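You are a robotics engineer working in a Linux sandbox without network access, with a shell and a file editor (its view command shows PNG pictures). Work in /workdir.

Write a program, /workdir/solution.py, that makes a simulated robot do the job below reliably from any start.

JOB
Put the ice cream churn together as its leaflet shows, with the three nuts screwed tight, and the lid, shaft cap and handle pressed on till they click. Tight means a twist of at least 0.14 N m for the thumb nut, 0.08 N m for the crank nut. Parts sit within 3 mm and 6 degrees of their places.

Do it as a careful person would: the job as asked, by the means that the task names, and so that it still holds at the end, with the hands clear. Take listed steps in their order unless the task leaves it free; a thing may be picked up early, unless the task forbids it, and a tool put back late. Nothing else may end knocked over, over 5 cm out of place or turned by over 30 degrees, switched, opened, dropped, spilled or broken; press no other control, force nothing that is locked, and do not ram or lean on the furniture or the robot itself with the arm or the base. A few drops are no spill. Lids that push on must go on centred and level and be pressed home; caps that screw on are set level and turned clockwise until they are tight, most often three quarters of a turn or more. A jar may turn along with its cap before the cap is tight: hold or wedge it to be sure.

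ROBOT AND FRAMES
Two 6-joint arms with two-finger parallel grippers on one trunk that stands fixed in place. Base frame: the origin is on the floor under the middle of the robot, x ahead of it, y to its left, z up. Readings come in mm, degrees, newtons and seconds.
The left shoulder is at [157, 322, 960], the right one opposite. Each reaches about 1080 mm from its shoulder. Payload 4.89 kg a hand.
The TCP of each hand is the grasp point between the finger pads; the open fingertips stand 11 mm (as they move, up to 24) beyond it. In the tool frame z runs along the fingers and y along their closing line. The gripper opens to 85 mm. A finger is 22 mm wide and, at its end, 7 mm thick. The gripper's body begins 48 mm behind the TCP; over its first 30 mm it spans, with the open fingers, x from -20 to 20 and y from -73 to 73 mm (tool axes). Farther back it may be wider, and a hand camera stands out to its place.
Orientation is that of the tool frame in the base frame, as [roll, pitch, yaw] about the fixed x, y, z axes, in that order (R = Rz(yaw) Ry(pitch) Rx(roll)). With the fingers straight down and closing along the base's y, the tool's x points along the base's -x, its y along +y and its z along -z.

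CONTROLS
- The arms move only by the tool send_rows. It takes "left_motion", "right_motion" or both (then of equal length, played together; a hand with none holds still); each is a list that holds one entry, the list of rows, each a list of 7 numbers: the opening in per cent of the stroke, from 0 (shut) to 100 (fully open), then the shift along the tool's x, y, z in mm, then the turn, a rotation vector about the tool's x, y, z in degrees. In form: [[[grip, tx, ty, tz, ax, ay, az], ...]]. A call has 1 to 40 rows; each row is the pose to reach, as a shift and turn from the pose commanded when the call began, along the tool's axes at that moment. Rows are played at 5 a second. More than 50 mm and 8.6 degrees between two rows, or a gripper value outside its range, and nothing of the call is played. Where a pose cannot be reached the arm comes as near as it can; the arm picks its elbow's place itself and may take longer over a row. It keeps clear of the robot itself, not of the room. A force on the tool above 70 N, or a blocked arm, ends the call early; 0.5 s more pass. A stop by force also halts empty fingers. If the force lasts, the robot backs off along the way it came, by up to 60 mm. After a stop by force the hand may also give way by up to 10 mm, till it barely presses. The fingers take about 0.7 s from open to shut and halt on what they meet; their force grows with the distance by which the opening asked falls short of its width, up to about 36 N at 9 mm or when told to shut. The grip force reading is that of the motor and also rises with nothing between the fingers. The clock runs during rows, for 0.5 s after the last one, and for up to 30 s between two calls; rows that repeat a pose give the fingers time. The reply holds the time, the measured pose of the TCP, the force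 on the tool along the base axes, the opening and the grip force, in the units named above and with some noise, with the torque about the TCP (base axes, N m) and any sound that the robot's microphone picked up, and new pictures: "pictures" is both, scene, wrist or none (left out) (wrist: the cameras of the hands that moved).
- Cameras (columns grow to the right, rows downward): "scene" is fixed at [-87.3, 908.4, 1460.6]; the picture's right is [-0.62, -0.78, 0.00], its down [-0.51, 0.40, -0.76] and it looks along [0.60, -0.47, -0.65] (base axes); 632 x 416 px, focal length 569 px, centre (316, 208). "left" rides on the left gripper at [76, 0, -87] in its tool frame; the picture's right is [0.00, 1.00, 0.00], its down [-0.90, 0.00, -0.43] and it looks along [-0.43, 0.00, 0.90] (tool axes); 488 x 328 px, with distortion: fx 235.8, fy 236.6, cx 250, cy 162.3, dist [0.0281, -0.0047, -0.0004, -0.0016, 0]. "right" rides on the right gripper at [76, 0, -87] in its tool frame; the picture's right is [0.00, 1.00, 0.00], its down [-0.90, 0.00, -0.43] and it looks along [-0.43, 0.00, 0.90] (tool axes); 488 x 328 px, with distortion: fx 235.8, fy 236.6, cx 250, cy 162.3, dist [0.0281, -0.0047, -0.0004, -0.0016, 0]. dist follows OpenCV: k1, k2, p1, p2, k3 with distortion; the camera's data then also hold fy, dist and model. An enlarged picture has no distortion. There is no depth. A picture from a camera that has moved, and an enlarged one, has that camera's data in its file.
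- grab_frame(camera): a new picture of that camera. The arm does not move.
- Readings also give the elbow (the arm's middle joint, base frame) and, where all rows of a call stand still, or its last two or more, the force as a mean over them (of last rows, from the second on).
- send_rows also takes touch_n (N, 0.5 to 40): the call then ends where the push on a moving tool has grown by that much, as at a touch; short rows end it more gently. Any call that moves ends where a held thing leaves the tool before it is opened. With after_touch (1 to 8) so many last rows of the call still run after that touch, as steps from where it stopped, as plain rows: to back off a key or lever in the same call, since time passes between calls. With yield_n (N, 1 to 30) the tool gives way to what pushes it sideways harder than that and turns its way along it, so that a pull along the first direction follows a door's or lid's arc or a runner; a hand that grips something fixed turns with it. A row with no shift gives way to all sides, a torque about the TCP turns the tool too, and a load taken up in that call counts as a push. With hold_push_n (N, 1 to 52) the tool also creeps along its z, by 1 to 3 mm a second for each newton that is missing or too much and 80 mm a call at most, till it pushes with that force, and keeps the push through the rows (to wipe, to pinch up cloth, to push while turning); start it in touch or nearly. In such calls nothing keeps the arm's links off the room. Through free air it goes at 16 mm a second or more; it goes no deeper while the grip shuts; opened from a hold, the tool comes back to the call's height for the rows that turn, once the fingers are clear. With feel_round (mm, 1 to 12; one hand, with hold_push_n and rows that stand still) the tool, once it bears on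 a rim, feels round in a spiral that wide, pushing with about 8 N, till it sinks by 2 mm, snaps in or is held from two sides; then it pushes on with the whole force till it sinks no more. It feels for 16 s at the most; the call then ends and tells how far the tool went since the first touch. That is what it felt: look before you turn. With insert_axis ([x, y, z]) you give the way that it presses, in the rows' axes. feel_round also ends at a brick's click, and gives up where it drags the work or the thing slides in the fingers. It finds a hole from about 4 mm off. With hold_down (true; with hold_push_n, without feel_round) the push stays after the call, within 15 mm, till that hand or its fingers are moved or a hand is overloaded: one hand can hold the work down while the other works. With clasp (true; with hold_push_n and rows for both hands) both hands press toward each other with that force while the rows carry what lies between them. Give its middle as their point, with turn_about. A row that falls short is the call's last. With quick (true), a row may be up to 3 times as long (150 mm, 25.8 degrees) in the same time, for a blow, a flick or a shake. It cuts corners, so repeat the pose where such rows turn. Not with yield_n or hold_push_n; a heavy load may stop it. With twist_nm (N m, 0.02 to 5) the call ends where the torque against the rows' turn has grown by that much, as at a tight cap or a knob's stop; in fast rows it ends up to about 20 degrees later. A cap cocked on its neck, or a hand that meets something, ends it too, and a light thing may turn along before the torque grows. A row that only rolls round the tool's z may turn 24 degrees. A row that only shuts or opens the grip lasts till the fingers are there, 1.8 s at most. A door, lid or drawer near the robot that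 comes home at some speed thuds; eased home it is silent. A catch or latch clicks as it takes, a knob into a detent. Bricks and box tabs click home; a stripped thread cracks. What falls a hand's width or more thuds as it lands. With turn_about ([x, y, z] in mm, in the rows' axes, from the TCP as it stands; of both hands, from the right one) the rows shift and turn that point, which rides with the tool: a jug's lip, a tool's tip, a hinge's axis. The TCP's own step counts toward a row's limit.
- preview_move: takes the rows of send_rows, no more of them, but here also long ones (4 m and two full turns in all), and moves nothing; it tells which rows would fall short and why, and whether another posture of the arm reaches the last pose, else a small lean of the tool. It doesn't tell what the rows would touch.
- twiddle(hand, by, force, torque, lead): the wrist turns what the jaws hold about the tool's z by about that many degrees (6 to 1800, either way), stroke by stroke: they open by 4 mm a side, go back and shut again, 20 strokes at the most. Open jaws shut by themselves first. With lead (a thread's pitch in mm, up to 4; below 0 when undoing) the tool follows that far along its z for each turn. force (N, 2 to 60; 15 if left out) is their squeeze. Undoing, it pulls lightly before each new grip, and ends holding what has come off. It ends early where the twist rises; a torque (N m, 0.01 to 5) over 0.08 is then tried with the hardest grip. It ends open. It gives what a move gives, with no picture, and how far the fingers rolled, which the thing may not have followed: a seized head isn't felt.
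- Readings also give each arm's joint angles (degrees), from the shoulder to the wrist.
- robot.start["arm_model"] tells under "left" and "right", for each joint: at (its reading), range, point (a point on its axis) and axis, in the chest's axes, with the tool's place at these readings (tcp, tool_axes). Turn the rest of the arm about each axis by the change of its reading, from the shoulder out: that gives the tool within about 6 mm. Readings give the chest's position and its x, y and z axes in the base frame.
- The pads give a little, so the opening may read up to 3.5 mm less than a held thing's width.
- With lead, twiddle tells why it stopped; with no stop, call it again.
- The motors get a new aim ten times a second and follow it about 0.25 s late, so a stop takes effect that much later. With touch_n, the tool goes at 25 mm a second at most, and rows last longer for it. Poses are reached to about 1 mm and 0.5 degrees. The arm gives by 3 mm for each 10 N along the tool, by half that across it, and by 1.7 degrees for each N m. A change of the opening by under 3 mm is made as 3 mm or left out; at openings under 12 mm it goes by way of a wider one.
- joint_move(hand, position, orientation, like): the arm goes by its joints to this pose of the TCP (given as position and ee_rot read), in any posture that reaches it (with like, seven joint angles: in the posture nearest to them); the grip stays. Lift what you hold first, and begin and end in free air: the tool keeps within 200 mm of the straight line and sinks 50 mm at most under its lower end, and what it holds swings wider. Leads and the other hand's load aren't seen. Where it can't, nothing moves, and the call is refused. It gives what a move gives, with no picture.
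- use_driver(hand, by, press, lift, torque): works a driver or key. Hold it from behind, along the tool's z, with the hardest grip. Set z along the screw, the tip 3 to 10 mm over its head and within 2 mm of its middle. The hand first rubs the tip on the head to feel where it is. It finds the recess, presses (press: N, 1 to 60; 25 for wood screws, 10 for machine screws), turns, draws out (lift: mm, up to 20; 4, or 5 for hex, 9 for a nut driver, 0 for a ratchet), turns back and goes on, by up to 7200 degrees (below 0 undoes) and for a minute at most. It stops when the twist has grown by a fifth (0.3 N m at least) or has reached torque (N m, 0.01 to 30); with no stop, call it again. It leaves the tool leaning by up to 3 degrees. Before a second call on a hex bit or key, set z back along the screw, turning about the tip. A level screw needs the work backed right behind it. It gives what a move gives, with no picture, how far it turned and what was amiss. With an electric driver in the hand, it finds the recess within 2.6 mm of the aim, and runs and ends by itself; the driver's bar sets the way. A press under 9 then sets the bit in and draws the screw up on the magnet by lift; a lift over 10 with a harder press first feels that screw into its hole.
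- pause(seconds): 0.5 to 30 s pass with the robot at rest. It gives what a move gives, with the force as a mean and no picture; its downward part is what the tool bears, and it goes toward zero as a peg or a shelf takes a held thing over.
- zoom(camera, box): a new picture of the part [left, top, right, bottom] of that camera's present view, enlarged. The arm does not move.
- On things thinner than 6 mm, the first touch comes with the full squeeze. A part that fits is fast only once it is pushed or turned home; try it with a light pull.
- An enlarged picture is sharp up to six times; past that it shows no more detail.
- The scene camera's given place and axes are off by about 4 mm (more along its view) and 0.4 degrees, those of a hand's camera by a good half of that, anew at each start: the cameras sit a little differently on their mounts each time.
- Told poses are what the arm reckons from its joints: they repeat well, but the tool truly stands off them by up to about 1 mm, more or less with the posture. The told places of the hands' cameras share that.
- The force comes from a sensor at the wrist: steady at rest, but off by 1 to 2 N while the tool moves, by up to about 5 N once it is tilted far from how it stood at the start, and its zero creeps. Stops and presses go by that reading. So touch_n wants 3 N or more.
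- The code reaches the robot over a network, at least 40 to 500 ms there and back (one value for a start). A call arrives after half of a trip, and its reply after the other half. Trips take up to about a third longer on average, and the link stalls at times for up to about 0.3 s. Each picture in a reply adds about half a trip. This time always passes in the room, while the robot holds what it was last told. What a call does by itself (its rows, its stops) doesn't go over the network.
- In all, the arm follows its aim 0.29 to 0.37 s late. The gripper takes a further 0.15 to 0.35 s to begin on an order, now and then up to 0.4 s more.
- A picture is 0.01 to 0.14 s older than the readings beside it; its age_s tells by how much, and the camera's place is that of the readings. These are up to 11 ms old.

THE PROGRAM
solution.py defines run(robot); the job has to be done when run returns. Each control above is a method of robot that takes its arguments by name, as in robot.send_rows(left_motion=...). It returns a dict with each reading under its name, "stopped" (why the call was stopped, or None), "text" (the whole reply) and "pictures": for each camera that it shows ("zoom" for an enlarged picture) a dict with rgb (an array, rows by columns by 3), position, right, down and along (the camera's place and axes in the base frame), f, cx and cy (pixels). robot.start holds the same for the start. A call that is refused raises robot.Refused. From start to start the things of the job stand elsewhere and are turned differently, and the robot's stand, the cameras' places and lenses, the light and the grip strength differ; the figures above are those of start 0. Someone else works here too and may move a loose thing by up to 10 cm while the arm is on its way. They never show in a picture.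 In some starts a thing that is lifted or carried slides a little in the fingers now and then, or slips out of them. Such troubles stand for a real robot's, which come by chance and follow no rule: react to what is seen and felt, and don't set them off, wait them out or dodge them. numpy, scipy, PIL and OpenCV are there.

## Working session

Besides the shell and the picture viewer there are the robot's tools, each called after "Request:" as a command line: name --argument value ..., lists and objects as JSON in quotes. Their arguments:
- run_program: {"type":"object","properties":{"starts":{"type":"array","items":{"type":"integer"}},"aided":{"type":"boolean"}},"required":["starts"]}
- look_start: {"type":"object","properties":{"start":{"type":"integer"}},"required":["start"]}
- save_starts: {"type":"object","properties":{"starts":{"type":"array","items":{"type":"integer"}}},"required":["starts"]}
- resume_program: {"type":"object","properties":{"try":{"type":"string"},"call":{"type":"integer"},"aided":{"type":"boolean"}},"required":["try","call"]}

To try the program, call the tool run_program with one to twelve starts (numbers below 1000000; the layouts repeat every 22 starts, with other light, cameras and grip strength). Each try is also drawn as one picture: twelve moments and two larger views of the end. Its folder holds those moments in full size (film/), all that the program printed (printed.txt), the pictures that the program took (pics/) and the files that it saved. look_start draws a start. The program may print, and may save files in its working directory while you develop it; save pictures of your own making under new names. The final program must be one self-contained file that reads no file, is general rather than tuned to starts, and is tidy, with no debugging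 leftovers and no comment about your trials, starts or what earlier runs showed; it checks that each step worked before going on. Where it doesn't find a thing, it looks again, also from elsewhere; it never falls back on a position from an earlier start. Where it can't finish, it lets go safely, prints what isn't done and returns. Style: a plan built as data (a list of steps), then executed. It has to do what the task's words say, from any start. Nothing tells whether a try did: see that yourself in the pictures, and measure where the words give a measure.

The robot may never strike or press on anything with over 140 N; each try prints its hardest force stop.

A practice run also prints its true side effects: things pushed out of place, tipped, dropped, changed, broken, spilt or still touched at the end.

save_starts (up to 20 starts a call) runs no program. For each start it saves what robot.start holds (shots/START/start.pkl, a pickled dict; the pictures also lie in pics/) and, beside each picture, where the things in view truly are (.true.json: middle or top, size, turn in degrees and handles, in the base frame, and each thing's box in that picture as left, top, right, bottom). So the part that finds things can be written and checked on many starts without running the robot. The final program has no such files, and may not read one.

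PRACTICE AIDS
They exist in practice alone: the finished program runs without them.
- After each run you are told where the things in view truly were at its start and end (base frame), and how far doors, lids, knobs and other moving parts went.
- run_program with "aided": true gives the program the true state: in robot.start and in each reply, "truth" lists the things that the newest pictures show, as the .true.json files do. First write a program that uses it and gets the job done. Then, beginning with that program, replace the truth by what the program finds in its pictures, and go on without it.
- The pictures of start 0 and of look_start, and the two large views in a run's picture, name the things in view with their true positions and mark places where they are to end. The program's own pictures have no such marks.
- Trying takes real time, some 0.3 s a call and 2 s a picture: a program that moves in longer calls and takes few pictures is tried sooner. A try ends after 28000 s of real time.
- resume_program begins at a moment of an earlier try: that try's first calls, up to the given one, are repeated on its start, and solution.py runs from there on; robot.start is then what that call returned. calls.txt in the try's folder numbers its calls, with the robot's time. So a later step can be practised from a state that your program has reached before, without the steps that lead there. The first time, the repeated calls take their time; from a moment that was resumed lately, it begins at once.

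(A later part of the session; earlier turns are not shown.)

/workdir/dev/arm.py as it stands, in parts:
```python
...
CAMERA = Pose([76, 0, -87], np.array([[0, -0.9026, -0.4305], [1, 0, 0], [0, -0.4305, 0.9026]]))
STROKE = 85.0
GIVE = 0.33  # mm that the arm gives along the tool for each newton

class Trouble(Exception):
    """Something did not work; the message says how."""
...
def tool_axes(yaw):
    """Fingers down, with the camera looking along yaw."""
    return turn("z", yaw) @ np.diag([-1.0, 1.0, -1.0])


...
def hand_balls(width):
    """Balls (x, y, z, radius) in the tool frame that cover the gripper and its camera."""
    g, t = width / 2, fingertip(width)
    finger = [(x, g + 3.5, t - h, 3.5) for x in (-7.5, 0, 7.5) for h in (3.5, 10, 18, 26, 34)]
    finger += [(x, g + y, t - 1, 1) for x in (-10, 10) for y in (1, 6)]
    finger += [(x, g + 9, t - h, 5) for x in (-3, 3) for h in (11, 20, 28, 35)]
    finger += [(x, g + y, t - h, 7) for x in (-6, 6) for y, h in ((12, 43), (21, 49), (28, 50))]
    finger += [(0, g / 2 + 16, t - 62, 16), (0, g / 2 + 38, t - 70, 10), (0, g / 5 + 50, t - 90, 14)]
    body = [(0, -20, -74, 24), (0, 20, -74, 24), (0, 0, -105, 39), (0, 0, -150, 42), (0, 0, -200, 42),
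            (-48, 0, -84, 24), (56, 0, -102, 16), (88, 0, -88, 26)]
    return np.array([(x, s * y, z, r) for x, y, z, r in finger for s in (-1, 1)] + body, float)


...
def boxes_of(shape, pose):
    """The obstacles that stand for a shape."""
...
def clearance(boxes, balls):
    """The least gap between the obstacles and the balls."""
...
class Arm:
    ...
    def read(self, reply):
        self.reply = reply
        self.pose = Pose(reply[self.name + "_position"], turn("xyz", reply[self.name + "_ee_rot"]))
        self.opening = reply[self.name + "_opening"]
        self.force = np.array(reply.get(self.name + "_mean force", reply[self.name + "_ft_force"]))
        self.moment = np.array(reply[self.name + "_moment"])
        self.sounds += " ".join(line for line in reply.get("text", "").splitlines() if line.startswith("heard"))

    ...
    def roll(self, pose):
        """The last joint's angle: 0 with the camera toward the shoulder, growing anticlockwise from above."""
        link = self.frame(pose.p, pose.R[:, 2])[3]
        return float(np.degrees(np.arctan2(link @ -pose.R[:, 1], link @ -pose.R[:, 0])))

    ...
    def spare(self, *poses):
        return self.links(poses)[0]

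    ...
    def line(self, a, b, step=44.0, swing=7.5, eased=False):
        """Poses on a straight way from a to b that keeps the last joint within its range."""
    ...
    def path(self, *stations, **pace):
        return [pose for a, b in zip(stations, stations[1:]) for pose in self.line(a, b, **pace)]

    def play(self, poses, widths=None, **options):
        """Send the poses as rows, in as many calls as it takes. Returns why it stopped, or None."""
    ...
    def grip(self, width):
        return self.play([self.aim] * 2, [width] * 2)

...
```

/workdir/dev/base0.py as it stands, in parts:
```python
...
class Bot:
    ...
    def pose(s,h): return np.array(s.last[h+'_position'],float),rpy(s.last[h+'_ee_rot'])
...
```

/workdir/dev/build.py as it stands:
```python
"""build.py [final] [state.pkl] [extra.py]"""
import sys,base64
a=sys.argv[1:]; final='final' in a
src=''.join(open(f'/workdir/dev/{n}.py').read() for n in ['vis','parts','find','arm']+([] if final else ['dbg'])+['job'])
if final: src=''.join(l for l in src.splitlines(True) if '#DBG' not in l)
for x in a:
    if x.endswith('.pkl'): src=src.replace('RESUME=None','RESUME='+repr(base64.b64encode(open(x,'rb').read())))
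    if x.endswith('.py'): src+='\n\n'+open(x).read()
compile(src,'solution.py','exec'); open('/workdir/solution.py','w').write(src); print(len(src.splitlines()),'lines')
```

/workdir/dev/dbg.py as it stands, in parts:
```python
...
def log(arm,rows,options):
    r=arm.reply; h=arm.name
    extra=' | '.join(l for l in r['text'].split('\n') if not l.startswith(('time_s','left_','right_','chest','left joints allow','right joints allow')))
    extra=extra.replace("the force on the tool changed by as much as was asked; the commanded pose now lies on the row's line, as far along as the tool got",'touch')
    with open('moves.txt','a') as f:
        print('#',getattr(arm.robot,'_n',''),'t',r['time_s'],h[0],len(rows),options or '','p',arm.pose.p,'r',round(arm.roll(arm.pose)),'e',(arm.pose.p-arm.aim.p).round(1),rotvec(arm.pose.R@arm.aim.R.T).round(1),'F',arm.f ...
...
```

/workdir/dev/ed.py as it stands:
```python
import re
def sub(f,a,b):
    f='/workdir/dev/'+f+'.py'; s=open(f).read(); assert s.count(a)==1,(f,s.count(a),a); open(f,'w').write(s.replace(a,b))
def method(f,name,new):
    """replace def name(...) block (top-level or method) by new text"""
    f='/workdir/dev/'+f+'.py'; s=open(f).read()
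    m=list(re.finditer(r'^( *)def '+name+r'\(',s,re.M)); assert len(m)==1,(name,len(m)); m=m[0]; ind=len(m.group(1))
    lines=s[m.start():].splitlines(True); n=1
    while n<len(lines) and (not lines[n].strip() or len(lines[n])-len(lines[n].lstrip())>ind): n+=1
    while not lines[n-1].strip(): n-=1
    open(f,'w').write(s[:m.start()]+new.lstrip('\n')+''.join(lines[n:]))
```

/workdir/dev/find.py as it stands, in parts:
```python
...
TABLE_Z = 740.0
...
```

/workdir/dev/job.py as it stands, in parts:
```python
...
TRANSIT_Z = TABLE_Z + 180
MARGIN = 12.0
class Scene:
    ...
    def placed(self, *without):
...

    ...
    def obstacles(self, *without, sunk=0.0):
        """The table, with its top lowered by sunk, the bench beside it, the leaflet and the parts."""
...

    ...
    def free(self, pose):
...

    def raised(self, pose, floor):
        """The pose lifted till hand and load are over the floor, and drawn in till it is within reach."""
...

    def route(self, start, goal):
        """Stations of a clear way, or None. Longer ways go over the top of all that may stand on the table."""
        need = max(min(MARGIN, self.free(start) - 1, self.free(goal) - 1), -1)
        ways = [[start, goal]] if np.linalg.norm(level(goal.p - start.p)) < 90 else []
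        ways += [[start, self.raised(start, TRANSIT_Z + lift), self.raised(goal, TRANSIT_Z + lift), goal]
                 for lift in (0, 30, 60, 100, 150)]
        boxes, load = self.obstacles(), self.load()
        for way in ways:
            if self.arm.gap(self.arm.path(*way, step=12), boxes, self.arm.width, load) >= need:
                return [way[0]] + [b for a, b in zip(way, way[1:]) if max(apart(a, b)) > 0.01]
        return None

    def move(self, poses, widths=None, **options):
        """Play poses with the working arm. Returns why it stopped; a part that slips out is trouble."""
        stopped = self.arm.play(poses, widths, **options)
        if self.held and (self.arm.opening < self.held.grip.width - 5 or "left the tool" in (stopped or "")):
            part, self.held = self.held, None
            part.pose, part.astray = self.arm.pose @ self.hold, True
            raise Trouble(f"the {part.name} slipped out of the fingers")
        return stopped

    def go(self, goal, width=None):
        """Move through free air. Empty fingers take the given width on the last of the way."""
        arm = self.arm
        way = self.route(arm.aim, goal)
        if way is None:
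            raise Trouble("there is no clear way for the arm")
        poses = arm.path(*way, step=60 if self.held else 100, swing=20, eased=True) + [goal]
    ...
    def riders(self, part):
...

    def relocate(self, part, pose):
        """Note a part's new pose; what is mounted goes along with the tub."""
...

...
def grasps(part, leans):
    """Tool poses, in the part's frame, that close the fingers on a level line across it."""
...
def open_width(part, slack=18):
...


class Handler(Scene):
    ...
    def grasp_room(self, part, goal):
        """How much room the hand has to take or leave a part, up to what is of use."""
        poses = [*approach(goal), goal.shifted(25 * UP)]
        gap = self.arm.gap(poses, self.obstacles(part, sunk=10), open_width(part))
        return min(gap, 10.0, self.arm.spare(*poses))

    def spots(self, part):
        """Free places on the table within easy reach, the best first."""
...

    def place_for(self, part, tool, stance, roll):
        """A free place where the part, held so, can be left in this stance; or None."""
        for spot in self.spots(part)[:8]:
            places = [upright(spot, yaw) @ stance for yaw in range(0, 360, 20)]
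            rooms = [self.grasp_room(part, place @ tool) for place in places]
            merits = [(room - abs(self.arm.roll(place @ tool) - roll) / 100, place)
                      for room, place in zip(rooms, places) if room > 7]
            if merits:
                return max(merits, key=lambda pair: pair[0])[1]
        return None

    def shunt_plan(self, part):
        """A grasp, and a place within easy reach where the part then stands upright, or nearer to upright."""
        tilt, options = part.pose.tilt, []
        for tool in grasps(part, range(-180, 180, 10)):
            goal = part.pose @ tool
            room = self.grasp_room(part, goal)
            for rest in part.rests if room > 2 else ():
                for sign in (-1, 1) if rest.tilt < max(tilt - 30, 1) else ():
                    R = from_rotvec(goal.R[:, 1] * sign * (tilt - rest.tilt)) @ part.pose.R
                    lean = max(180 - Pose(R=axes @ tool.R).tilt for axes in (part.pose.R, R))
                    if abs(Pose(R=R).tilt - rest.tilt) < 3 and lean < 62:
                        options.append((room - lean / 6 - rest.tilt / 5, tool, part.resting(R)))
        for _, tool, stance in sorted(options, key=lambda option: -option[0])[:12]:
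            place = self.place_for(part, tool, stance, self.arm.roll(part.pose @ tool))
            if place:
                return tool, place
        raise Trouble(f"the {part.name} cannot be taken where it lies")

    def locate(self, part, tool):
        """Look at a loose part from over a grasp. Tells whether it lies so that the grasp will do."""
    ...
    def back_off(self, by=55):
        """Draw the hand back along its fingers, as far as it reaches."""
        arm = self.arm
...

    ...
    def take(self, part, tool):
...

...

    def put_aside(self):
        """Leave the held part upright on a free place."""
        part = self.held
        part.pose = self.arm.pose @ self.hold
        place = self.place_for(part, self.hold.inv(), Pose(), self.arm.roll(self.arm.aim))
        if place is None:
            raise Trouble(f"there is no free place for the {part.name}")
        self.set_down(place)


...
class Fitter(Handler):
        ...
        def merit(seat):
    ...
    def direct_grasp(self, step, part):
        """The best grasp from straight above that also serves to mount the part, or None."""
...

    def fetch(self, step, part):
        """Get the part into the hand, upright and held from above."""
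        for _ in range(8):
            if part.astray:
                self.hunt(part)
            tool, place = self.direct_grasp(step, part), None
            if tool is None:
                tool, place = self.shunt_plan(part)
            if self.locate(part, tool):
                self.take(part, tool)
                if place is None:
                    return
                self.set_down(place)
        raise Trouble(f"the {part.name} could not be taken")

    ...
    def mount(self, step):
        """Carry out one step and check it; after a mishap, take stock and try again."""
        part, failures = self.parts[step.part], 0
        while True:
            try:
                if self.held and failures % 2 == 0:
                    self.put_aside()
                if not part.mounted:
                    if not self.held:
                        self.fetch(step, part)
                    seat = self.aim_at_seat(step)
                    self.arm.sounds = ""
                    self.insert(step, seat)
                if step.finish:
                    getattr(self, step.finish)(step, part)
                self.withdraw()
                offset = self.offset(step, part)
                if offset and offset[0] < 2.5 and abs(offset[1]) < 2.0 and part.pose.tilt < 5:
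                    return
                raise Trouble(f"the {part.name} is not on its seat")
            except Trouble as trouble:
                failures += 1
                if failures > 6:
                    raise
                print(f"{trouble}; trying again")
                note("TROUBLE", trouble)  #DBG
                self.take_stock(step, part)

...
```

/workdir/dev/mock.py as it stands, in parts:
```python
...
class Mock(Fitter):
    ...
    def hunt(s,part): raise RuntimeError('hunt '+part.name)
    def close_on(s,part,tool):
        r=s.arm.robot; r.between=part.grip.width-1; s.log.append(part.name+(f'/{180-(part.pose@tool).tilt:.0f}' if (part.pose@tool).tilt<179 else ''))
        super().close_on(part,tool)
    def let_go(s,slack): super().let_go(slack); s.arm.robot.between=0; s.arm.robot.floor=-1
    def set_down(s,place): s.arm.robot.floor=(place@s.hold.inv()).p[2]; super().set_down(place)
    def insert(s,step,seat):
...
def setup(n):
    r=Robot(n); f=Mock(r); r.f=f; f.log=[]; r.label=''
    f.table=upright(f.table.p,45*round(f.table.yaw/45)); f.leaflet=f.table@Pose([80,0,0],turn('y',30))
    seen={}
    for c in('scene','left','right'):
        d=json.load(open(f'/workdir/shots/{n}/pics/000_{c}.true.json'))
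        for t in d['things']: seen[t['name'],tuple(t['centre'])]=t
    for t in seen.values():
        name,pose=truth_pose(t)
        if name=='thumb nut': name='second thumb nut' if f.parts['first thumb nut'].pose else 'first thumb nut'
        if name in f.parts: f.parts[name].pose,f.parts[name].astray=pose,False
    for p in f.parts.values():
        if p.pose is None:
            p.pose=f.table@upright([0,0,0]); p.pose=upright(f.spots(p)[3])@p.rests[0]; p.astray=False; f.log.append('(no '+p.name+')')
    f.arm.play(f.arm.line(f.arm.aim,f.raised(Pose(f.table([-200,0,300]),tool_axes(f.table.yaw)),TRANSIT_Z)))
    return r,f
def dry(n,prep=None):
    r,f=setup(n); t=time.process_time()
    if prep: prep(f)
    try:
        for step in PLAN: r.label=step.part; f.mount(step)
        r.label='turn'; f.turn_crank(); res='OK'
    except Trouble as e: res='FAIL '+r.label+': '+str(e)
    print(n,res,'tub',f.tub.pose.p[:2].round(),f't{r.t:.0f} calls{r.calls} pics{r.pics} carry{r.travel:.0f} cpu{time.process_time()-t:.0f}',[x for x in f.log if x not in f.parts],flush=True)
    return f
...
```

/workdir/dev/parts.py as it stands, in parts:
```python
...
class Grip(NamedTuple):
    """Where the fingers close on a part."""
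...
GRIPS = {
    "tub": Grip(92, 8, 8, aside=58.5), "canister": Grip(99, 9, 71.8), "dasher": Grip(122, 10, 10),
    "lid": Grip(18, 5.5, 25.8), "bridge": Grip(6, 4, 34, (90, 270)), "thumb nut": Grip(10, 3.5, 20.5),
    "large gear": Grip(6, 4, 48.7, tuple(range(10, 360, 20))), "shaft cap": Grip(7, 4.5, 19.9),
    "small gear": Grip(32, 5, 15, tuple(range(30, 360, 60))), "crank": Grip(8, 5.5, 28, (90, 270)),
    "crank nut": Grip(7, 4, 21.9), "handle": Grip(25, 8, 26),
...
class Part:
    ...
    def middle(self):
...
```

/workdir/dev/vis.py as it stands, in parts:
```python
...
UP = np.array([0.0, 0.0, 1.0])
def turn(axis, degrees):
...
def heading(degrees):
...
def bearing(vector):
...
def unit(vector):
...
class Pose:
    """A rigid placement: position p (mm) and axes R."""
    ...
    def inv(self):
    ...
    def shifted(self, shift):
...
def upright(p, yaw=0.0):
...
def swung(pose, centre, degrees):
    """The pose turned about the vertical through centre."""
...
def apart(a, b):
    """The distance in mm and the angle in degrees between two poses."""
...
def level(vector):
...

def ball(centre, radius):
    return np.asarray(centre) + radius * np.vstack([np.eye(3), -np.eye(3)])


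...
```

View /workdir/tmp/a.png

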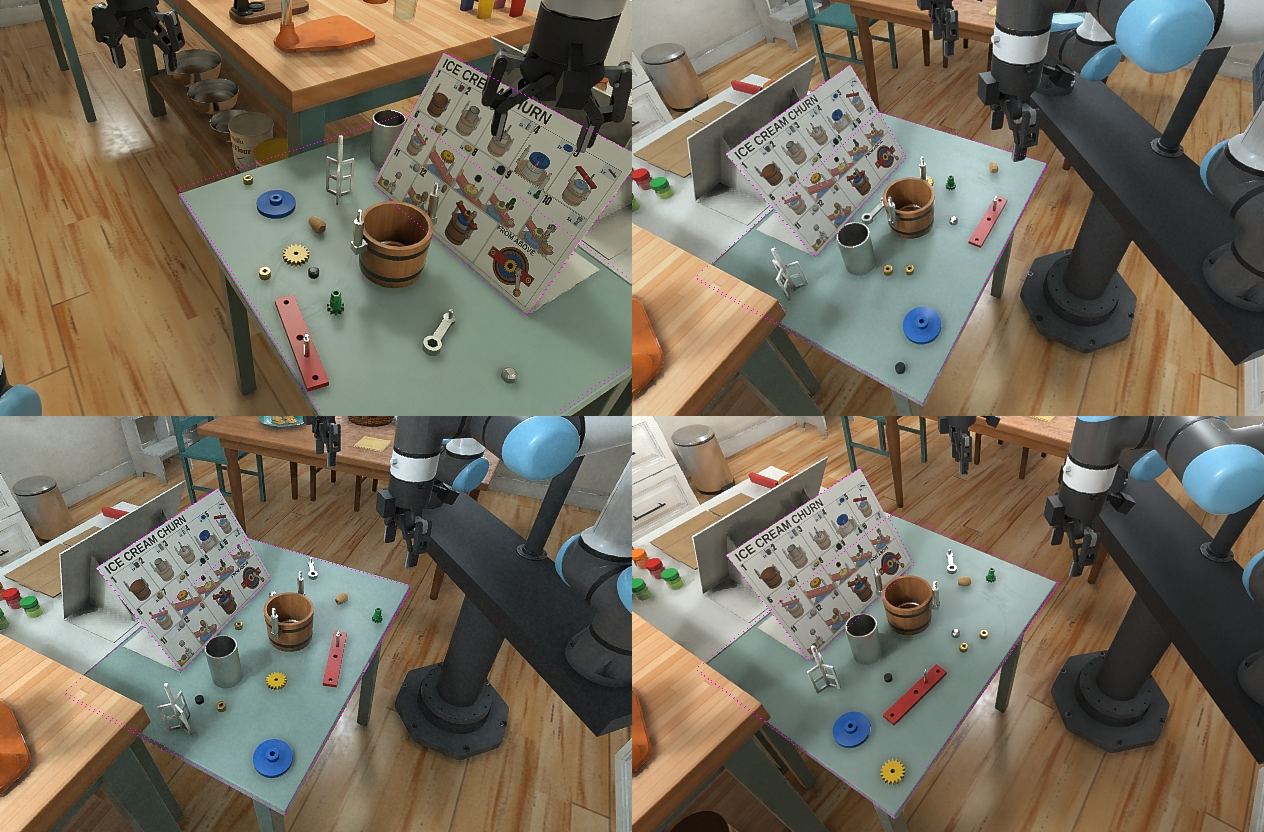

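```bash
cd /workdir; cat > tmp/e.py <<'EOF'
exec(open('/workdir/dev/ed.py').read())
sub('vis','''def ball(centre, radius):''','''def first_or_best(options, merit, enough):
    """The first option whose merit is enough, or else the best one; and its merit."""
    best = (None, -np.inf)
    for option in options:
        best = max(best, (option, merit(option)), key=lambda pair: pair[1])
        if best[1] >= enough:
            break
    return best


def ball(centre, radius):''')
method('job','route','''
    def route(self, start, goal):
        """Stations of a clear way, or None. Longer ways go over the top of all that may stand on the table."""
        need = max(min(MARGIN, self.free(start) - 1, self.free(goal) - 1), -1)
        boxes, load = self.obstacles(), self.load()

        def gap(way):
            return self.arm.gap(self.arm.path(*way, step=12), boxes, self.arm.width, load)

        def climbs(pose, floor):
            top = self.raised(pose, floor)
            yield [pose, top]
            yield [pose, pose @ Pose([0, 0, -70]), self.raised(pose @ Pose([0, 0, -70]), floor)]
            for shift in (reach * heading(angle) for reach in (25, 60) for angle in range(0, 360, 45)):
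                yield [pose, pose.shifted(shift + UP * min(25, top.p[2] - pose.p[2])), self.raised(top.shifted(shift), floor)]

        def ways():
            if np.linalg.norm(level(goal.p - start.p)) < 90:
                yield [start, goal]
            for lift in (0, 40, 90, 150):
                up, down = (first_or_best(climbs(end, TRANSIT_Z + lift), gap, need)[0] for end in (start, goal))
                if up and down:
                    yield up + down[::-1]

        way, room = first_or_best(ways(), gap, need) if self.arm.spare(goal) > 0 else (None, -np.inf)
        return [start] + [b for a, b in zip(way, way[1:]) if max(apart(a, b)) > 0.01] if room >= min(need, 4) else None
''')
sub('mock',"f.table=upright(f.table.p,45*round(f.table.yaw/45)); f.leaflet=f.table@Pose([80,0,0],turn('y',30))","L=pickle.load(open('/workdir/tmp/leaf.pkl','rb'))[n%22]; f.table=Pose(*L[:2]); f.leaflet=Pose(*L[2:])")
EOF
python3 tmp/e.py
cat > dev/all.sh <<'EOF'
#!/bin/bash
cd /workdir; (python3 ${1:-dev/mock.py} $(seq 0 10) > tmp/m1.txt 2>&1 &  python3 ${1:-dev/mock.py} $(seq 11 21) > tmp/m2.txt 2>&1; wait); cat tmp/m1.txt tmp/m2.txt | grep -v 'trying again' | sed "s/'sw330', //g; s/, 'handle.42'//; s/tub .*\] t/t/" | cut -c1-200
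EOF
chmod +x dev/all.sh; dev/all.sh
```

```text
0 OK t643 calls301 pics148 carry7934 cpu34 ['first thumb nut/30', 'sw135']
1 OK t639 calls311 pics152 carry7704 cpu35 ['lid/20', 'first thumb nut/20', 'sw130']
2 OK t631 calls302 pics148 carry7821 cpu33 ['canister/40', 'sw130']
3 OK t611 calls293 pics144 carry7245 cpu34 ['sw130']
4 OK t631 calls302 pics148 carry7473 cpu36 ['canister/30', 'sw130']
5 OK t659 calls311 pics152 carry9316 cpu37 ['canister/10', 'dasher/20', 'sw130']
6 OK t610 calls293 pics144 carry7010 cpu34 ['sw130']
7 OK t668 calls320 pics156 carry8187 cpu35 ['dasher/20', 'sw130', 'crank/20', 'crank nut/10']
8 OK t611 calls293 pics144 carry7462 cpu33 ['sw130']
9 OK t672 calls320 pics156 carry9395 cpu38 ['canister/10', 'dasher/50', 'sw130', 'shaft cap/20', 'handle/32']
10 OK t631 calls302 pics148 carry7556 cpu34 ['sw130', 'small gear/30']
11 FAIL handle: the handle cannot be taken where it lies t583 calls274 pics132 carry7035 cpu31 ['dasher/20', 'sw130', 'shaft cap/10', 'sw330']
12 OK t651 calls311 pics152 carry7716 cpu36 ['sw130', 'large gear/10', 'shaft cap/30']
13 OK t652 calls310 pics151 carry7601 cpu36 ['dasher/10', 'sw130', 'crank nut/20', 'handle/22']
14 OK t636 calls302 pics148 carry7234 cpu34 ['sw130', 'shaft cap/10']
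15 FAIL second thumb nut: the second thumb nut could not be taken t434 calls219 pics98 carry5810 cpu43 ['canister/10', 'dasher/30', 'lid/10', 'sw135']
16 OK t643 calls311 pics152 carry7975 cpu36 ['sw130', 'large gear/20', 'crank/10']
17 OK t625 calls293 pics144 carry7178 cpu32 ['sw135']
18 OK t654 calls311 pics152 carry7576 cpu36 ['sw130', 'second thumb nut/20', 'crank/60']
19 OK t632 calls302 pics148 carry7959 cpu32 ['sw130', 'large gear/20']
20 OK t639 calls302 pics148 carry7841 cpu33 ['dasher/10', 'sw130']
21 OK t633 calls302 pics148 carry7765 cpu33 ['dasher/10', 'sw130']
```

```bash
cd /workdir; cat > tmp/e.py <<'EOF'
exec(open('/workdir/dev/ed.py').read())
method('job','place_for','''
    def place_for(self, part, tool, stance, roll):
        """A free place where the part, held so, can be left in this stance, if lying with its top toward the arm; or None."""
        def merit(place):
            room, facing = self.grasp_room(part, place @ tool), place.R[:, 2] @ unit(level(self.arm.base - place.p))
            return room + 3 * facing - abs(self.arm.roll(place @ tool) - roll) / 100 if room > 7 else -np.inf

        for spot in self.spots(part)[:8]:
            place, _ = first_or_best((upright(spot, yaw) @ stance for yaw in range(0, 360, 20)), merit, np.inf)
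            if place:
                return place
        return None
''')
sub('job',"for sign in (-1, 1) if rest.tilt < max(tilt - 30, 1) else ():","for sign in (-1, 1) if rest.tilt < max(tilt - 30, 1) else (1,) if abs(rest.tilt - tilt) < 3 else ():")
sub('parts','"tub": Grip(92, 8, 8, aside=58.5)','"tub": Grip(92, 8, 8, (60, 90, 120, 240, 270, 300), 58.5)')
sub('job','''    def fetch(self, step, part):''','''    def draw_in(self):
        """If the arm cannot work over both of the tub's posts, slide the tub nearer by its wall."""
        arm, tub = self.arm, self.tub

        def spare(shift):
            tops = [tub.pose([x, 0, 235]) + shift for x in (-76, 76)]
            return arm.spare(*[Pose(top, tool_axes(bearing(arm.base - top))) for top in tops])

        for _ in range(3):
            if spare(0) > 0:
                return
            if tub.astray:
                self.hunt(tub)
            inward, boxes = bearing(arm.base - tub.pose.p), self.obstacles(tub, *self.riders(tub))[1:]
            shifts = [reach * heading(inward + angle) for reach in range(15, 160, 5) for angle in (0, 25, -25, 50, -50)]
            shift = next((shift for shift in shifts if spare(shift) > 5 and clearance(boxes, np.array(
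                [[*(tub.pose.p + shift * share + UP * z), 66] for share in (0.5, 1) for z in (10, 70)])) > 0), None)
            tool, room = first_or_best(grasps(tub, (0, 15, -15, 30, -30)), lambda tool: min(
                self.grasp_room(tub, (tub.pose @ tool).shifted(moved)) for moved in (0, shift)), 10) if shift is not None else (None, 0)
            if room < 2:
                break
            if self.locate(tub, tool):
                self.close_on(tub, tool)
                start = arm.aim
                arm.play(arm.line(start, start.shifted(shift), step=4), touch_n=15)
                self.relocate(tub, arm.aim @ start.inv() @ tub.pose)
                arm.grip(open_width(tub))
                self.back_off()
        if spare(0) <= 0:
            raise Trouble("the tub stands out of reach")

    def fetch(self, step, part):''')
sub('job','''                    if not self.held:
                        self.fetch(step, part)''','''                    if not self.held:
                        self.draw_in()
                        self.fetch(step, part)''')
sub('mock',"""        super().close_on(part,tool)
""","""        super().close_on(part,tool)
        if part is s.tub: r.between=0; s.log.append('DRAG from %s'%s.tub.pose.p.round())
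""")
sub('mock',"f.tub.pose.p[:2].round(),f't","f't")
sub('mock',"f.log if x not in f.parts]","f.log if x not in f.parts],f.tub.pose.p[:2].round()")
sub('mock',"print(n,res,'tub',","print(n,res,")
EOF
python3 tmp/e.py; dev/all.sh
```

```text
0 OK t643 calls301 pics148 carry7934 cpu33 ['first thumb nut/30', 'sw135'] [596. 285.]
1 OK t639 calls311 pics152 carry7704 cpu34 ['lid/20', 'first thumb nut/20', 'sw130'] [646. -77.]
2 OK t631 calls302 pics148 carry7821 cpu32 ['canister/40', 'sw130'] [637. -73.]
3 OK t611 calls293 pics144 carry7245 cpu34 ['sw130'] [695.  30.]
4 OK t631 calls302 pics148 carry7473 cpu35 ['canister/30', 'sw130'] [649.   5.]
5 OK t659 calls311 pics152 carry9316 cpu36 ['canister/10', 'dasher/20', 'sw130'] [775.  55.]
6 OK t610 calls293 pics144 carry7010 cpu34 ['sw130'] [599. 501.]
7 OK t668 calls320 pics156 carry8187 cpu35 ['dasher/20', 'sw130', 'crank/20', 'crank nut/10'] [676.  -8.]
8 OK t611 calls293 pics144 carry7462 cpu32 ['sw130'] [607. 535.]
9 OK t672 calls320 pics156 carry9395 cpu36 ['canister/10', 'dasher/50', 'sw130', 'shaft cap/20', 'handle/32'] [762.  37.]
10 OK t631 calls302 pics148 carry7556 cpu33 ['sw130', 'small gear/30'] [662.  57.]
11 OK t670 calls320 pics156 carry7826 cpu36 ['dasher/20', 'sw130', 'shaft cap/10', 'handle/2', 'handle/43'] [706.  63.]
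12 OK t651 calls311 pics152 carry7716 cpu35 ['sw130', 'large gear/10', 'shaft cap/30'] [724.  82.]
13 OK t652 calls310 pics151 carry7601 cpu35 ['dasher/10', 'sw130', 'crank nut/20', 'handle/22'] [683.  47.]
14 OK t636 calls302 pics148 carry7234 cpu34 ['sw130', 'shaft cap/10'] [586. 435.]
15 OK t708 calls336 pics162 carry9671 cpu35 ['DRAG from [807.  16. 740.]', 'canister/10', 'dasher/30', 'lid/10', 'sw130', 'crank nut/60'] [763.  40.]
16 OK t643 calls311 pics152 carry7975 cpu35 ['sw130', 'large gear/20', 'crank/10'] [638. 485.]
17 OK t625 calls293 pics144 carry7178 cpu31 ['sw135'] [630. 576.]
18 OK t654 calls311 pics152 carry7576 cpu35 ['sw130', 'second thumb nut/20', 'crank/60'] [702.  26.]
19 OK t632 calls302 pics148 carry7959 cpu32 ['sw130', 'large gear/20'] [621. -88.]
20 OK t639 calls302 pics148 carry7841 cpu33 ['dasher/10', 'sw130'] [708. -33.]
21 OK t633 calls302 pics148 carry7765 cpu33 ['dasher/10', 'sw130'] [708.  44.]
```

```bash
cd /workdir; cat > tmp/e.py <<'EOF'
exec(open('/workdir/dev/ed.py').read())
sub('job',"tub.pose([x, 0, 235])","tub.pose([x, 0, 218])")
sub('job',"if spare(shift) > 5 and","if spare(shift) > 3 and")
sub('job',"""        return min(gap, 10.0, self.arm.spare(*poses))""","""        body = (goal(BODY[:, :3])[:, 2] - BODY[:, 3]).min() - TABLE_Z
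        return min(gap, 10.0, body - 3, self.arm.spare(*poses))""")
sub('arm',"""    body = [(0, -20, -74, 24), (0, 20, -74, 24), (0, 0, -105, 39), (0, 0, -150, 42), (0, 0, -200, 42),
            (-48, 0, -84, 24), (56, 0, -102, 16), (88, 0, -88, 26)]
    return np.array([(x, s * y, z, r) for x, y, z, r in finger for s in (-1, 1)] + body, float)""","""    return np.vstack([[(x, side * y, z, r) for x, y, z, r in finger for side in (-1, 1)], BODY])""")
sub('arm',"STROKE = 85.0\n","""BODY = np.array([(0, -20, -74, 24), (0, 20, -74, 24), (0, 0, -105, 39), (0, 0, -150, 42), (0, 0, -200, 42),
                 (-48, 0, -84, 24), (56, 0, -102, 16), (88, 0, -88, 26)], float)  # balls, as in hand_balls
STROKE = 85.0
""")
sub('parts','Grip(8, 5.5, 28, (90, 270))','Grip(8, 5.5, 28, (90, 270, 75, 105, 255, 285))')
EOF
python3 tmp/e.py; (python3 dev/mock.py 15 7 & python3 dev/mock.py 18 9; wait) | cut -c1-200; python3 dev/build.py
```

```text
the crank nut cannot be taken where it lies; trying again
15 FAIL crank nut: the crank nut cannot be taken where it lies t526 calls255 pics126 carry7995 cpu26 ['DRAG from [807.  16. 740.]', 'canister/10', 'dasher/30', 'lid/10', 'sw130', 'sw330'] [767.  37.]
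18 OK t657 calls311 pics152 carry7851 cpu35 ['sw130', 'second thumb nut/20', 'sw330', 'crank/20', 'sw330', 'handle/42'] [702.  26.]
7 OK t653 calls311 pics152 carry7432 cpu34 ['dasher/20', 'sw130', 'sw330', 'crank nut/10', 'sw330', 'handle/42'] [676.  -8.]
9 OK t696 calls329 pics160 carry9450 cpu38 ['canister/10', 'dasher/50', 'sw130', 'sw330', 'shaft cap/20', 'sw330', 'handle/2', 'handle/41'] [762.  37.]
1849 lines
```

```bash
cd /workdir; cat > tmp/e.py <<'EOF'
exec(open('/workdir/dev/ed.py').read())
method('job','draw_in','''
    def loose(self, *without):
        return [part for part in self.placed(self.tub, *without) if not part.mounted]

    def tub_reach(self, pose):
        """The reach to spare over both posts of a tub that stands so."""
        tops = pose([[-76, 0, 218], [76, 0, 218]])
        return self.arm.spare(*[Pose(top, tool_axes(bearing(self.arm.base - top))) for top in tops])

    def tub_place(self):
        """A place near the tub's that is within reach and leaves room round the loose parts, or None."""
        tub, boxes = self.tub, self.obstacles(self.tub, *self.riders(self.tub))[1:]
        columns = np.array([[*part.middle[:2], TABLE_Z + 85, 0] for part in self.loose() or [tub]])

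        def merit(pose):
            swept = [[*(tub.pose.p + (pose.p - tub.pose.p) * share + UP * z), 62] for share in (0.4, 0.7, 1) for z in (10, 70)]
            x, y, _ = self.table.inv()(pose.p)
            if self.tub_reach(pose) < 3 or clearance(boxes, np.array(swept)) < 0 or not (-200 < x < 0 and abs(y) < 250):
                return -np.inf
            distance, angle = apart(pose, tub.pose)
            return min(clearance(boxes_of(tub.shape, pose), columns), 50) - distance / 3 - angle / 10

        return first_or_best((swung(tub.pose, tub.pose.p, angle).shifted(reach * heading(way)) for angle in (0, 25, -25)
                              for reach in (25, 35, 45, 60, 80, 110, 140) for way in range(0, 360, 15)), merit, np.inf)[0]

    def slide_tub(self):
        """Slide the tub by its wall to a better place."""
        arm, tub = self.arm, self.tub
        if tub.astray:
            self.hunt(tub)
        place = self.tub_place()
        tool, room = first_or_best(grasps(tub, (0, 15, -15, 30, -30)) if place else (), lambda tool: min(
            self.grasp_room(tub, tub.pose @ tool), self.grasp_room(tub, place @ tool)), 8)
        if room < 2:
            raise Trouble("the tub cannot be moved to a better place")
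        if self.locate(tub, tool):
            self.close_on(tub, tool)
            hold = arm.aim.inv() @ tub.pose
            arm.play(arm.line(arm.aim, place @ hold.inv(), step=4, swing=3), touch_n=15)
            self.relocate(tub, upright([*(arm.aim @ hold).p[:2], TABLE_Z], (arm.aim @ hold).yaw))
            arm.grip(open_width(tub))
            self.back_off()

    def make_room(self, part):
        """Move away whatever stands nearest to a part that the hand cannot get at."""
        column = np.array([[*part.middle[:2], TABLE_Z + z, z / 3] for z in (10, 40, 85)])
        other = min([self.tub, *self.loose(part)], key=lambda other: clearance(boxes_of(other.shape, other.pose), column))
        if other is self.tub:
            self.slide_tub()
        elif not self.shunt(other):
            raise Trouble(f"the {part.name} cannot be taken where it lies")
''')
method('job','fetch','''
    def fetch(self, step, part):
        """Get the part into the hand, upright and held from above."""
        for _ in range(8):
            if self.tub_reach(self.tub.pose) < 0:
                self.slide_tub()
                continue
            if part.astray:
                self.hunt(part)
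            tool = self.direct_grasp(step, part)
            if tool is None:
                if not self.shunt(part):
                    self.make_room(part)
            elif self.locate(part, tool):
                return self.take(part, tool)
        raise Trouble(f"the {part.name} could not be taken")
''')
sub('job','''                        self.draw_in()
''','')
sub('job','''        raise Trouble(f"the {part.name} cannot be taken where it lies")

    def locate(''','''        return None, None

    def locate(''')
sub('job','''    def put_aside(self):''','''    def shunt(self, part):
        """Try to move a part to a better place or stance. Tells whether there is a grasp for that."""
        tool, place = self.shunt_plan(part)
        if tool and self.locate(part, tool):
            self.take(part, tool)
            self.set_down(place)
        return tool is not None

    def put_aside(self):''')
EOF
python3 tmp/e.py; (python3 dev/mock.py 15 11 & python3 dev/mock.py 5 9; wait) | cut -c1-200; python3 dev/build.py
```

```text
5 OK t661 calls311 pics152 carry9370 cpu37 ['canister/10', 'dasher/20', 'sw130', 'sw330', 'sw330', 'handle/42'] [775.  55.]
15 OK t706 calls336 pics162 carry10092 cpu39 ['DRAG from [807.  16. 740.]', 'canister/10', 'dasher/30', 'lid/10', 'sw130', 'sw330', 'crank nut/20', 'sw330', 'handle/42'] [749.   0.]
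9 OK t696 calls329 pics160 carry9450 cpu39 ['canister/10', 'dasher/50', 'sw130', 'sw330', 'shaft cap/20', 'sw330', 'handle/2', 'handle/41'] [762.  37.]
11 OK t670 calls320 pics156 carry7876 cpu36 ['dasher/20', 'sw130', 'sw330', 'shaft cap/10', 'sw330', 'handle/2', 'handle/43'] [706.  63.]
1877 lines
```

Request:
run_program --starts '[15,2,4,7]' --aided true

```text
start 15: the program crashed; ended at 314 s after 228 calls; force stops 0; side effects: churn can is still touched; picture: runs/017_start15/film.png
truly, at the start (base frame, mm): churn tub middle [807.0, 16.0, 820.0], turned 149.0 degrees; churn canister middle [925.0, 106.0, 794.0], turned -142.0 degrees; churn dasher middle [1016.0, 185.0, 814.0], turned -118.0 degrees; gear bridge middle [826.0, 248.0, 770.0], turned -142.0 degrees; large gear middle [900.0, 417.0, 745.0], turned 164.0 degrees; small gear middle [555.0, -86.0, 760.0], turned -155.0 degrees; churn crank middle [654.0, -176.0, 753.0], turned -96.0 degrees; canister lid middle [975.0, 308.0, 751.0], turned -139.0 degrees; thumb nut middle [630.0, 114.0, 747.0], turned 151.0 degrees; thumb nut middle [690.0, 144.0, 747.0], turned -114.0 degrees; shaft cap middle [884.0, 193.0, 747.0], turned 104.0 degrees; crank nut middle [699.0, 94.0, 748.0], turned 40.0 degrees; crank handle middle [634.0, -81.0, 752.0], turned -92.0 degrees; churn leaflet middle [984.0, -114.0, 873.0], turned -135.0 degrees
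truly, at the end (base frame, mm): churn tub middle [801.0, 10.0, 820.0], turned -71.0 degrees; churn canister middle [657.0, 217.0, 980.0], turned 121.0 degrees; churn dasher middle [1016.0, 185.0, 814.0], turned -118.0 degrees; gear bridge middle [826.0, 248.0, 770.0], turned -142.0 degrees; large gear middle [900.0, 417.0, 745.0], turned 164.0 degrees; small gear middle [555.0, -86.0, 760.0], turned -155.0 degrees; churn crank middle [654.0, -176.0, 753.0], turned -96.0 degrees; canister lid middle [975.0, 308.0, 751.0], turned -139.0 degrees; thumb nut middle [630.0, 114.0, 747.0], turned 151.0 degrees; thumb nut middle [690.0, 144.0, 747.0], turned -114.0 degrees; shaft cap middle [884.0, 193.0, 747.0], turned 104.0 degrees; crank nut middle [699.0, 94.0, 748.0], turned 40.0 degrees; crank handle middle [634.0, -81.0, 752.0], turned -92.0 degrees
the fingers met something on their way to the tub; trying again
the fingers met something on their way to the tub; trying again
the tub is nowhere to be seen; trying again
the tub is nowhere to be seen; trying again
the tub is nowhere to be seen; trying again
the tub is nowhere to be seen; trying again
Traceback (most recent call last):
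  File "solution.py", line 1874, in run
    fitter.mount(step)
    ~~~~~~~~~~~~^^^^^^
  File "solution.py", line 1801, in mount
    seat = self.aim_at_seat(step)
  File "solution.py", line 1621, in aim_at_seat
    views = self.inspect(hover, focus)
  File "solution.py", line 1318, in inspect
    self.hunt(self.tub)
    ~~~~~~~~~^^^^^^^^^^
  File "solution.py", line 1253, in hunt
    raise Trouble(f"the {part.name} is nowhere to be seen")
<run_path>.Trouble: the tub is nowhere to be seen

start 2: the program crashed; ended at 829 s after 466 calls; force stops 0; side effects: none; picture: runs/017_start2/film.png
truly, at the start (base frame, mm): churn tub middle [637.0, -73.0, 820.0], turned 132.0 degrees; churn canister middle [967.0, -11.0, 794.0], turned 55.0 degrees; churn dasher middle [810.0, 69.0, 814.0], turned 158.0 degrees; gear bridge middle [433.0, 41.0, 770.0], turned -147.0 degrees; large gear middle [613.0, 99.0, 745.0], turned -43.0 degrees; small gear middle [512.0, 1.0, 760.0], turned -38.0 degrees; churn crank middle [502.0, -174.0, 753.0], turned -20.0 degrees; canister lid middle [744.0, 180.0, 751.0], turned 73.0 degrees; thumb nut middle [553.0, 140.0, 747.0], turned -119.0 degrees; thumb nut middle [804.0, 262.0, 747.0], turned 112.0 degrees; shaft cap middle [578.0, 56.0, 747.0], turned 95.0 degrees; crank nut middle [449.0, -280.0, 748.0], turned 57.0 degrees; crank handle middle [696.0, 80.0, 752.0], turned 122.0 degrees; churn leaflet middle [790.0, -220.0, 873.0], turned -133.0 degrees
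truly, at the end (base frame, mm): churn tub middle [688.0, -50.0, 820.0], turned 129.0 degrees; churn canister middle [967.0, -11.0, 794.0], turned 55.0 degrees; churn dasher middle [810.0, 69.0, 814.0], turned 158.0 degrees; gear bridge middle [433.0, 41.0, 770.0], turned -147.0 degrees; large gear middle [613.0, 99.0, 745.0], turned -43.0 degrees; small gear middle [512.0, 1.0, 760.0], turned -38.0 degrees; churn crank middle [502.0, -174.0, 753.0], turned -20.0 degrees; canister lid middle [744.0, 180.0, 751.0], turned 73.0 degrees; thumb nut middle [553.0, 140.0, 747.0], turned -119.0 degrees; thumb nut middle [804.0, 262.0, 747.0], turned 112.0 degrees; shaft cap middle [578.0, 56.0, 747.0], turned 95.0 degrees; crank nut middle [449.0, -280.0, 748.0], turned 57.0 degrees; crank handle middle [696.0, 80.0, 752.0], turned 122.0 degrees; churn leaflet middle [790.0, -220.0, 873.0], turned -133.0 degrees
there is no clear way for the arm; trying again
the canister could not be taken; trying again
the canister could not be taken; trying again
the canister could not be taken; trying again
the canister could not be taken; trying again
the canister could not be taken; trying again
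Traceback (most recent call last):
  File "solution.py", line 1874, in run
    fitter.mount(step)
    ~~~~~~~~~~~~^^^^^^
  File "solution.py", line 1800, in mount
    self.fetch(step, part)
    ~~~~~~~~~~^^^^^^^^^^^^
  File "solution.py", line 1603, in fetch
    raise Trouble(f"the {part.name} could not be taken")
<run_path>.Trouble: the canister could not be taken

start 4: the program crashed; ended at 292 s after 173 calls; force stops 0; side effects: none; picture: runs/017_start4/film.png
truly, at the start (base frame, mm): churn tub middle [649.0, 5.0, 820.0], turned 138.0 degrees; churn canister middle [1016.0, 158.0, 794.0], turned -135.0 degrees; churn dasher middle [768.0, 123.0, 814.0], turned 108.0 degrees; gear bridge middle [619.0, 170.0, 770.0], turned -142.0 degrees; large gear middle [874.0, 131.0, 745.0], turned -133.0 degrees; small gear middle [518.0, 78.0, 760.0], turned -114.0 degrees; churn crank middle [500.0, -83.0, 753.0], turned -122.0 degrees; canister lid middle [909.0, 215.0, 751.0], turned 50.0 degrees; thumb nut middle [719.0, 309.0, 747.0], turned 31.0 degrees; thumb nut middle [631.0, 263.0, 747.0], turned -86.0 degrees; shaft cap middle [741.0, 226.0, 747.0], turned -24.0 degrees; crank nut middle [567.0, -202.0, 748.0], turned 108.0 degrees; crank handle middle [421.0, 19.0, 752.0], turned -131.0 degrees; churn leaflet middle [835.0, -158.0, 873.0], turned -136.0 degrees
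truly, at the end (base frame, mm): churn tub middle [649.0, 5.0, 820.0], turned 138.0 degrees; churn canister middle [649.0, 5.0, 806.0], turned -165.0 degrees; churn dasher middle [656.0, 6.0, 830.0], turned 90.0 degrees; gear bridge middle [523.0, -73.0, 751.0], turned 138.0 degrees; large gear middle [874.0, 131.0, 745.0], turned -133.0 degrees; small gear middle [518.0, 78.0, 760.0], turned -114.0 degrees; churn crank middle [494.0, -91.0, 753.0], turned -121.0 degrees; canister lid middle [649.0, 5.0, 864.0], turned 35.0 degrees; thumb nut middle [719.0, 309.0, 747.0], turned 31.0 degrees; thumb nut middle [631.0, 263.0, 747.0], turned -86.0 degrees; shaft cap middle [741.0, 226.0, 747.0], turned -24.0 degrees; crank handle middle [421.0, 19.0, 752.0], turned -131.0 degrees
the bridge slipped out of the fingers; trying again
the bridge cannot be taken where it lies; trying again
the bridge cannot be taken where it lies; trying again
the bridge cannot be taken where it lies; trying again
the bridge cannot be taken where it lies; trying again
the bridge cannot be taken where it lies; trying again
Traceback (most recent call last):
  File "solution.py", line 1874, in run
    fitter.mount(step)
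    ~~~~~~~~~~~~^^^^^^
  File "solution.py", line 1800, in mount
    self.fetch(step, part)
    ~~~~~~~~~~^^^^^^^^^^^^
  File "solution.py", line 1600, in fetch
    self.make_room(part)
    ~~~~~~~~~~~~~~^^^^^^
  File "solution.py", line 1587, in make_room
    raise Trouble(f"the {part.name} cannot be taken where it lies")
<run_path>.Trouble: the bridge cannot be taken where it lies

start 7: the program crashed; ended at 650 s after 714 calls; force stops 0; side effects: none; picture: runs/017_start7/film.png
truly, at the start (base frame, mm): churn tub middle [676.0, -8.0, 820.0], turned -134.0 degrees; churn canister middle [823.0, 81.0, 794.0], turned -141.0 degrees; churn dasher middle [981.0, 111.0, 814.0], turned 157.0 degrees; gear bridge middle [484.0, 54.0, 770.0], turned -135.0 degrees; large gear middle [603.0, -136.0, 745.0], turned 165.0 degrees; small gear middle [537.0, -100.0, 760.0], turned 178.0 degrees; churn crank middle [759.0, -69.0, 753.0], turned -140.0 degrees; canister lid middle [727.0, 282.0, 751.0], turned -143.0 degrees; thumb nut middle [766.0, 127.0, 747.0], turned 109.0 degrees; thumb nut middle [718.0, 141.0, 747.0], turned -98.0 degrees; shaft cap middle [792.0, 356.0, 747.0], turned 27.0 degrees; crank nut middle [572.0, 28.0, 748.0], turned 90.0 degrees; crank handle middle [397.0, -127.0, 752.0], turned 177.0 degrees; churn leaflet middle [843.0, -185.0, 873.0], turned -135.0 degrees
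truly, at the end (base frame, mm): churn tub middle [675.0, -8.0, 820.0], turned -134.0 degrees; churn canister middle [788.0, 7.0, 781.0], turned 167.0 degrees; churn dasher middle [981.0, 111.0, 814.0], turned 157.0 degrees; gear bridge middle [484.0, 54.0, 770.0], turned -135.0 degrees; large gear middle [603.0, -136.0, 745.0], turned 165.0 degrees; small gear middle [537.0, -100.0, 760.0], turned 178.0 degrees; canister lid middle [727.0, 282.0, 751.0], turned -143.0 degrees; thumb nut middle [766.0, 127.0, 747.0], turned 109.0 degrees; thumb nut middle [718.0, 141.0, 747.0], turned -98.0 degrees; shaft cap middle [792.0, 356.0, 747.0], turned 27.0 degrees; crank nut middle [572.0, 28.0, 748.0], turned 90.0 degrees; crank handle middle [397.0, -127.0, 752.0], turned 177.0 degrees; churn leaflet middle [843.0, -185.0, 873.0], turned -135.0 degrees
the canister slipped out of the fingers; trying again
the canister could not be taken; trying again
the canister could not be taken; trying again
the canister could not be taken; trying again
the canister could not be taken; trying again
the canister could not be taken; trying again
Traceback (most recent call last):
  File "solution.py", line 1874, in run
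    fitter.mount(step)
    ~~~~~~~~~~~~^^^^^^
  File "solution.py", line 1800, in mount
    self.fetch(step, part)
    ~~~~~~~~~~^^^^^^^^^^^^
  File "solution.py", line 1603, in fetch
    raise Trouble(f"the {part.name} could not be taken")
<run_path>.Trouble: the canister could not be taken
```

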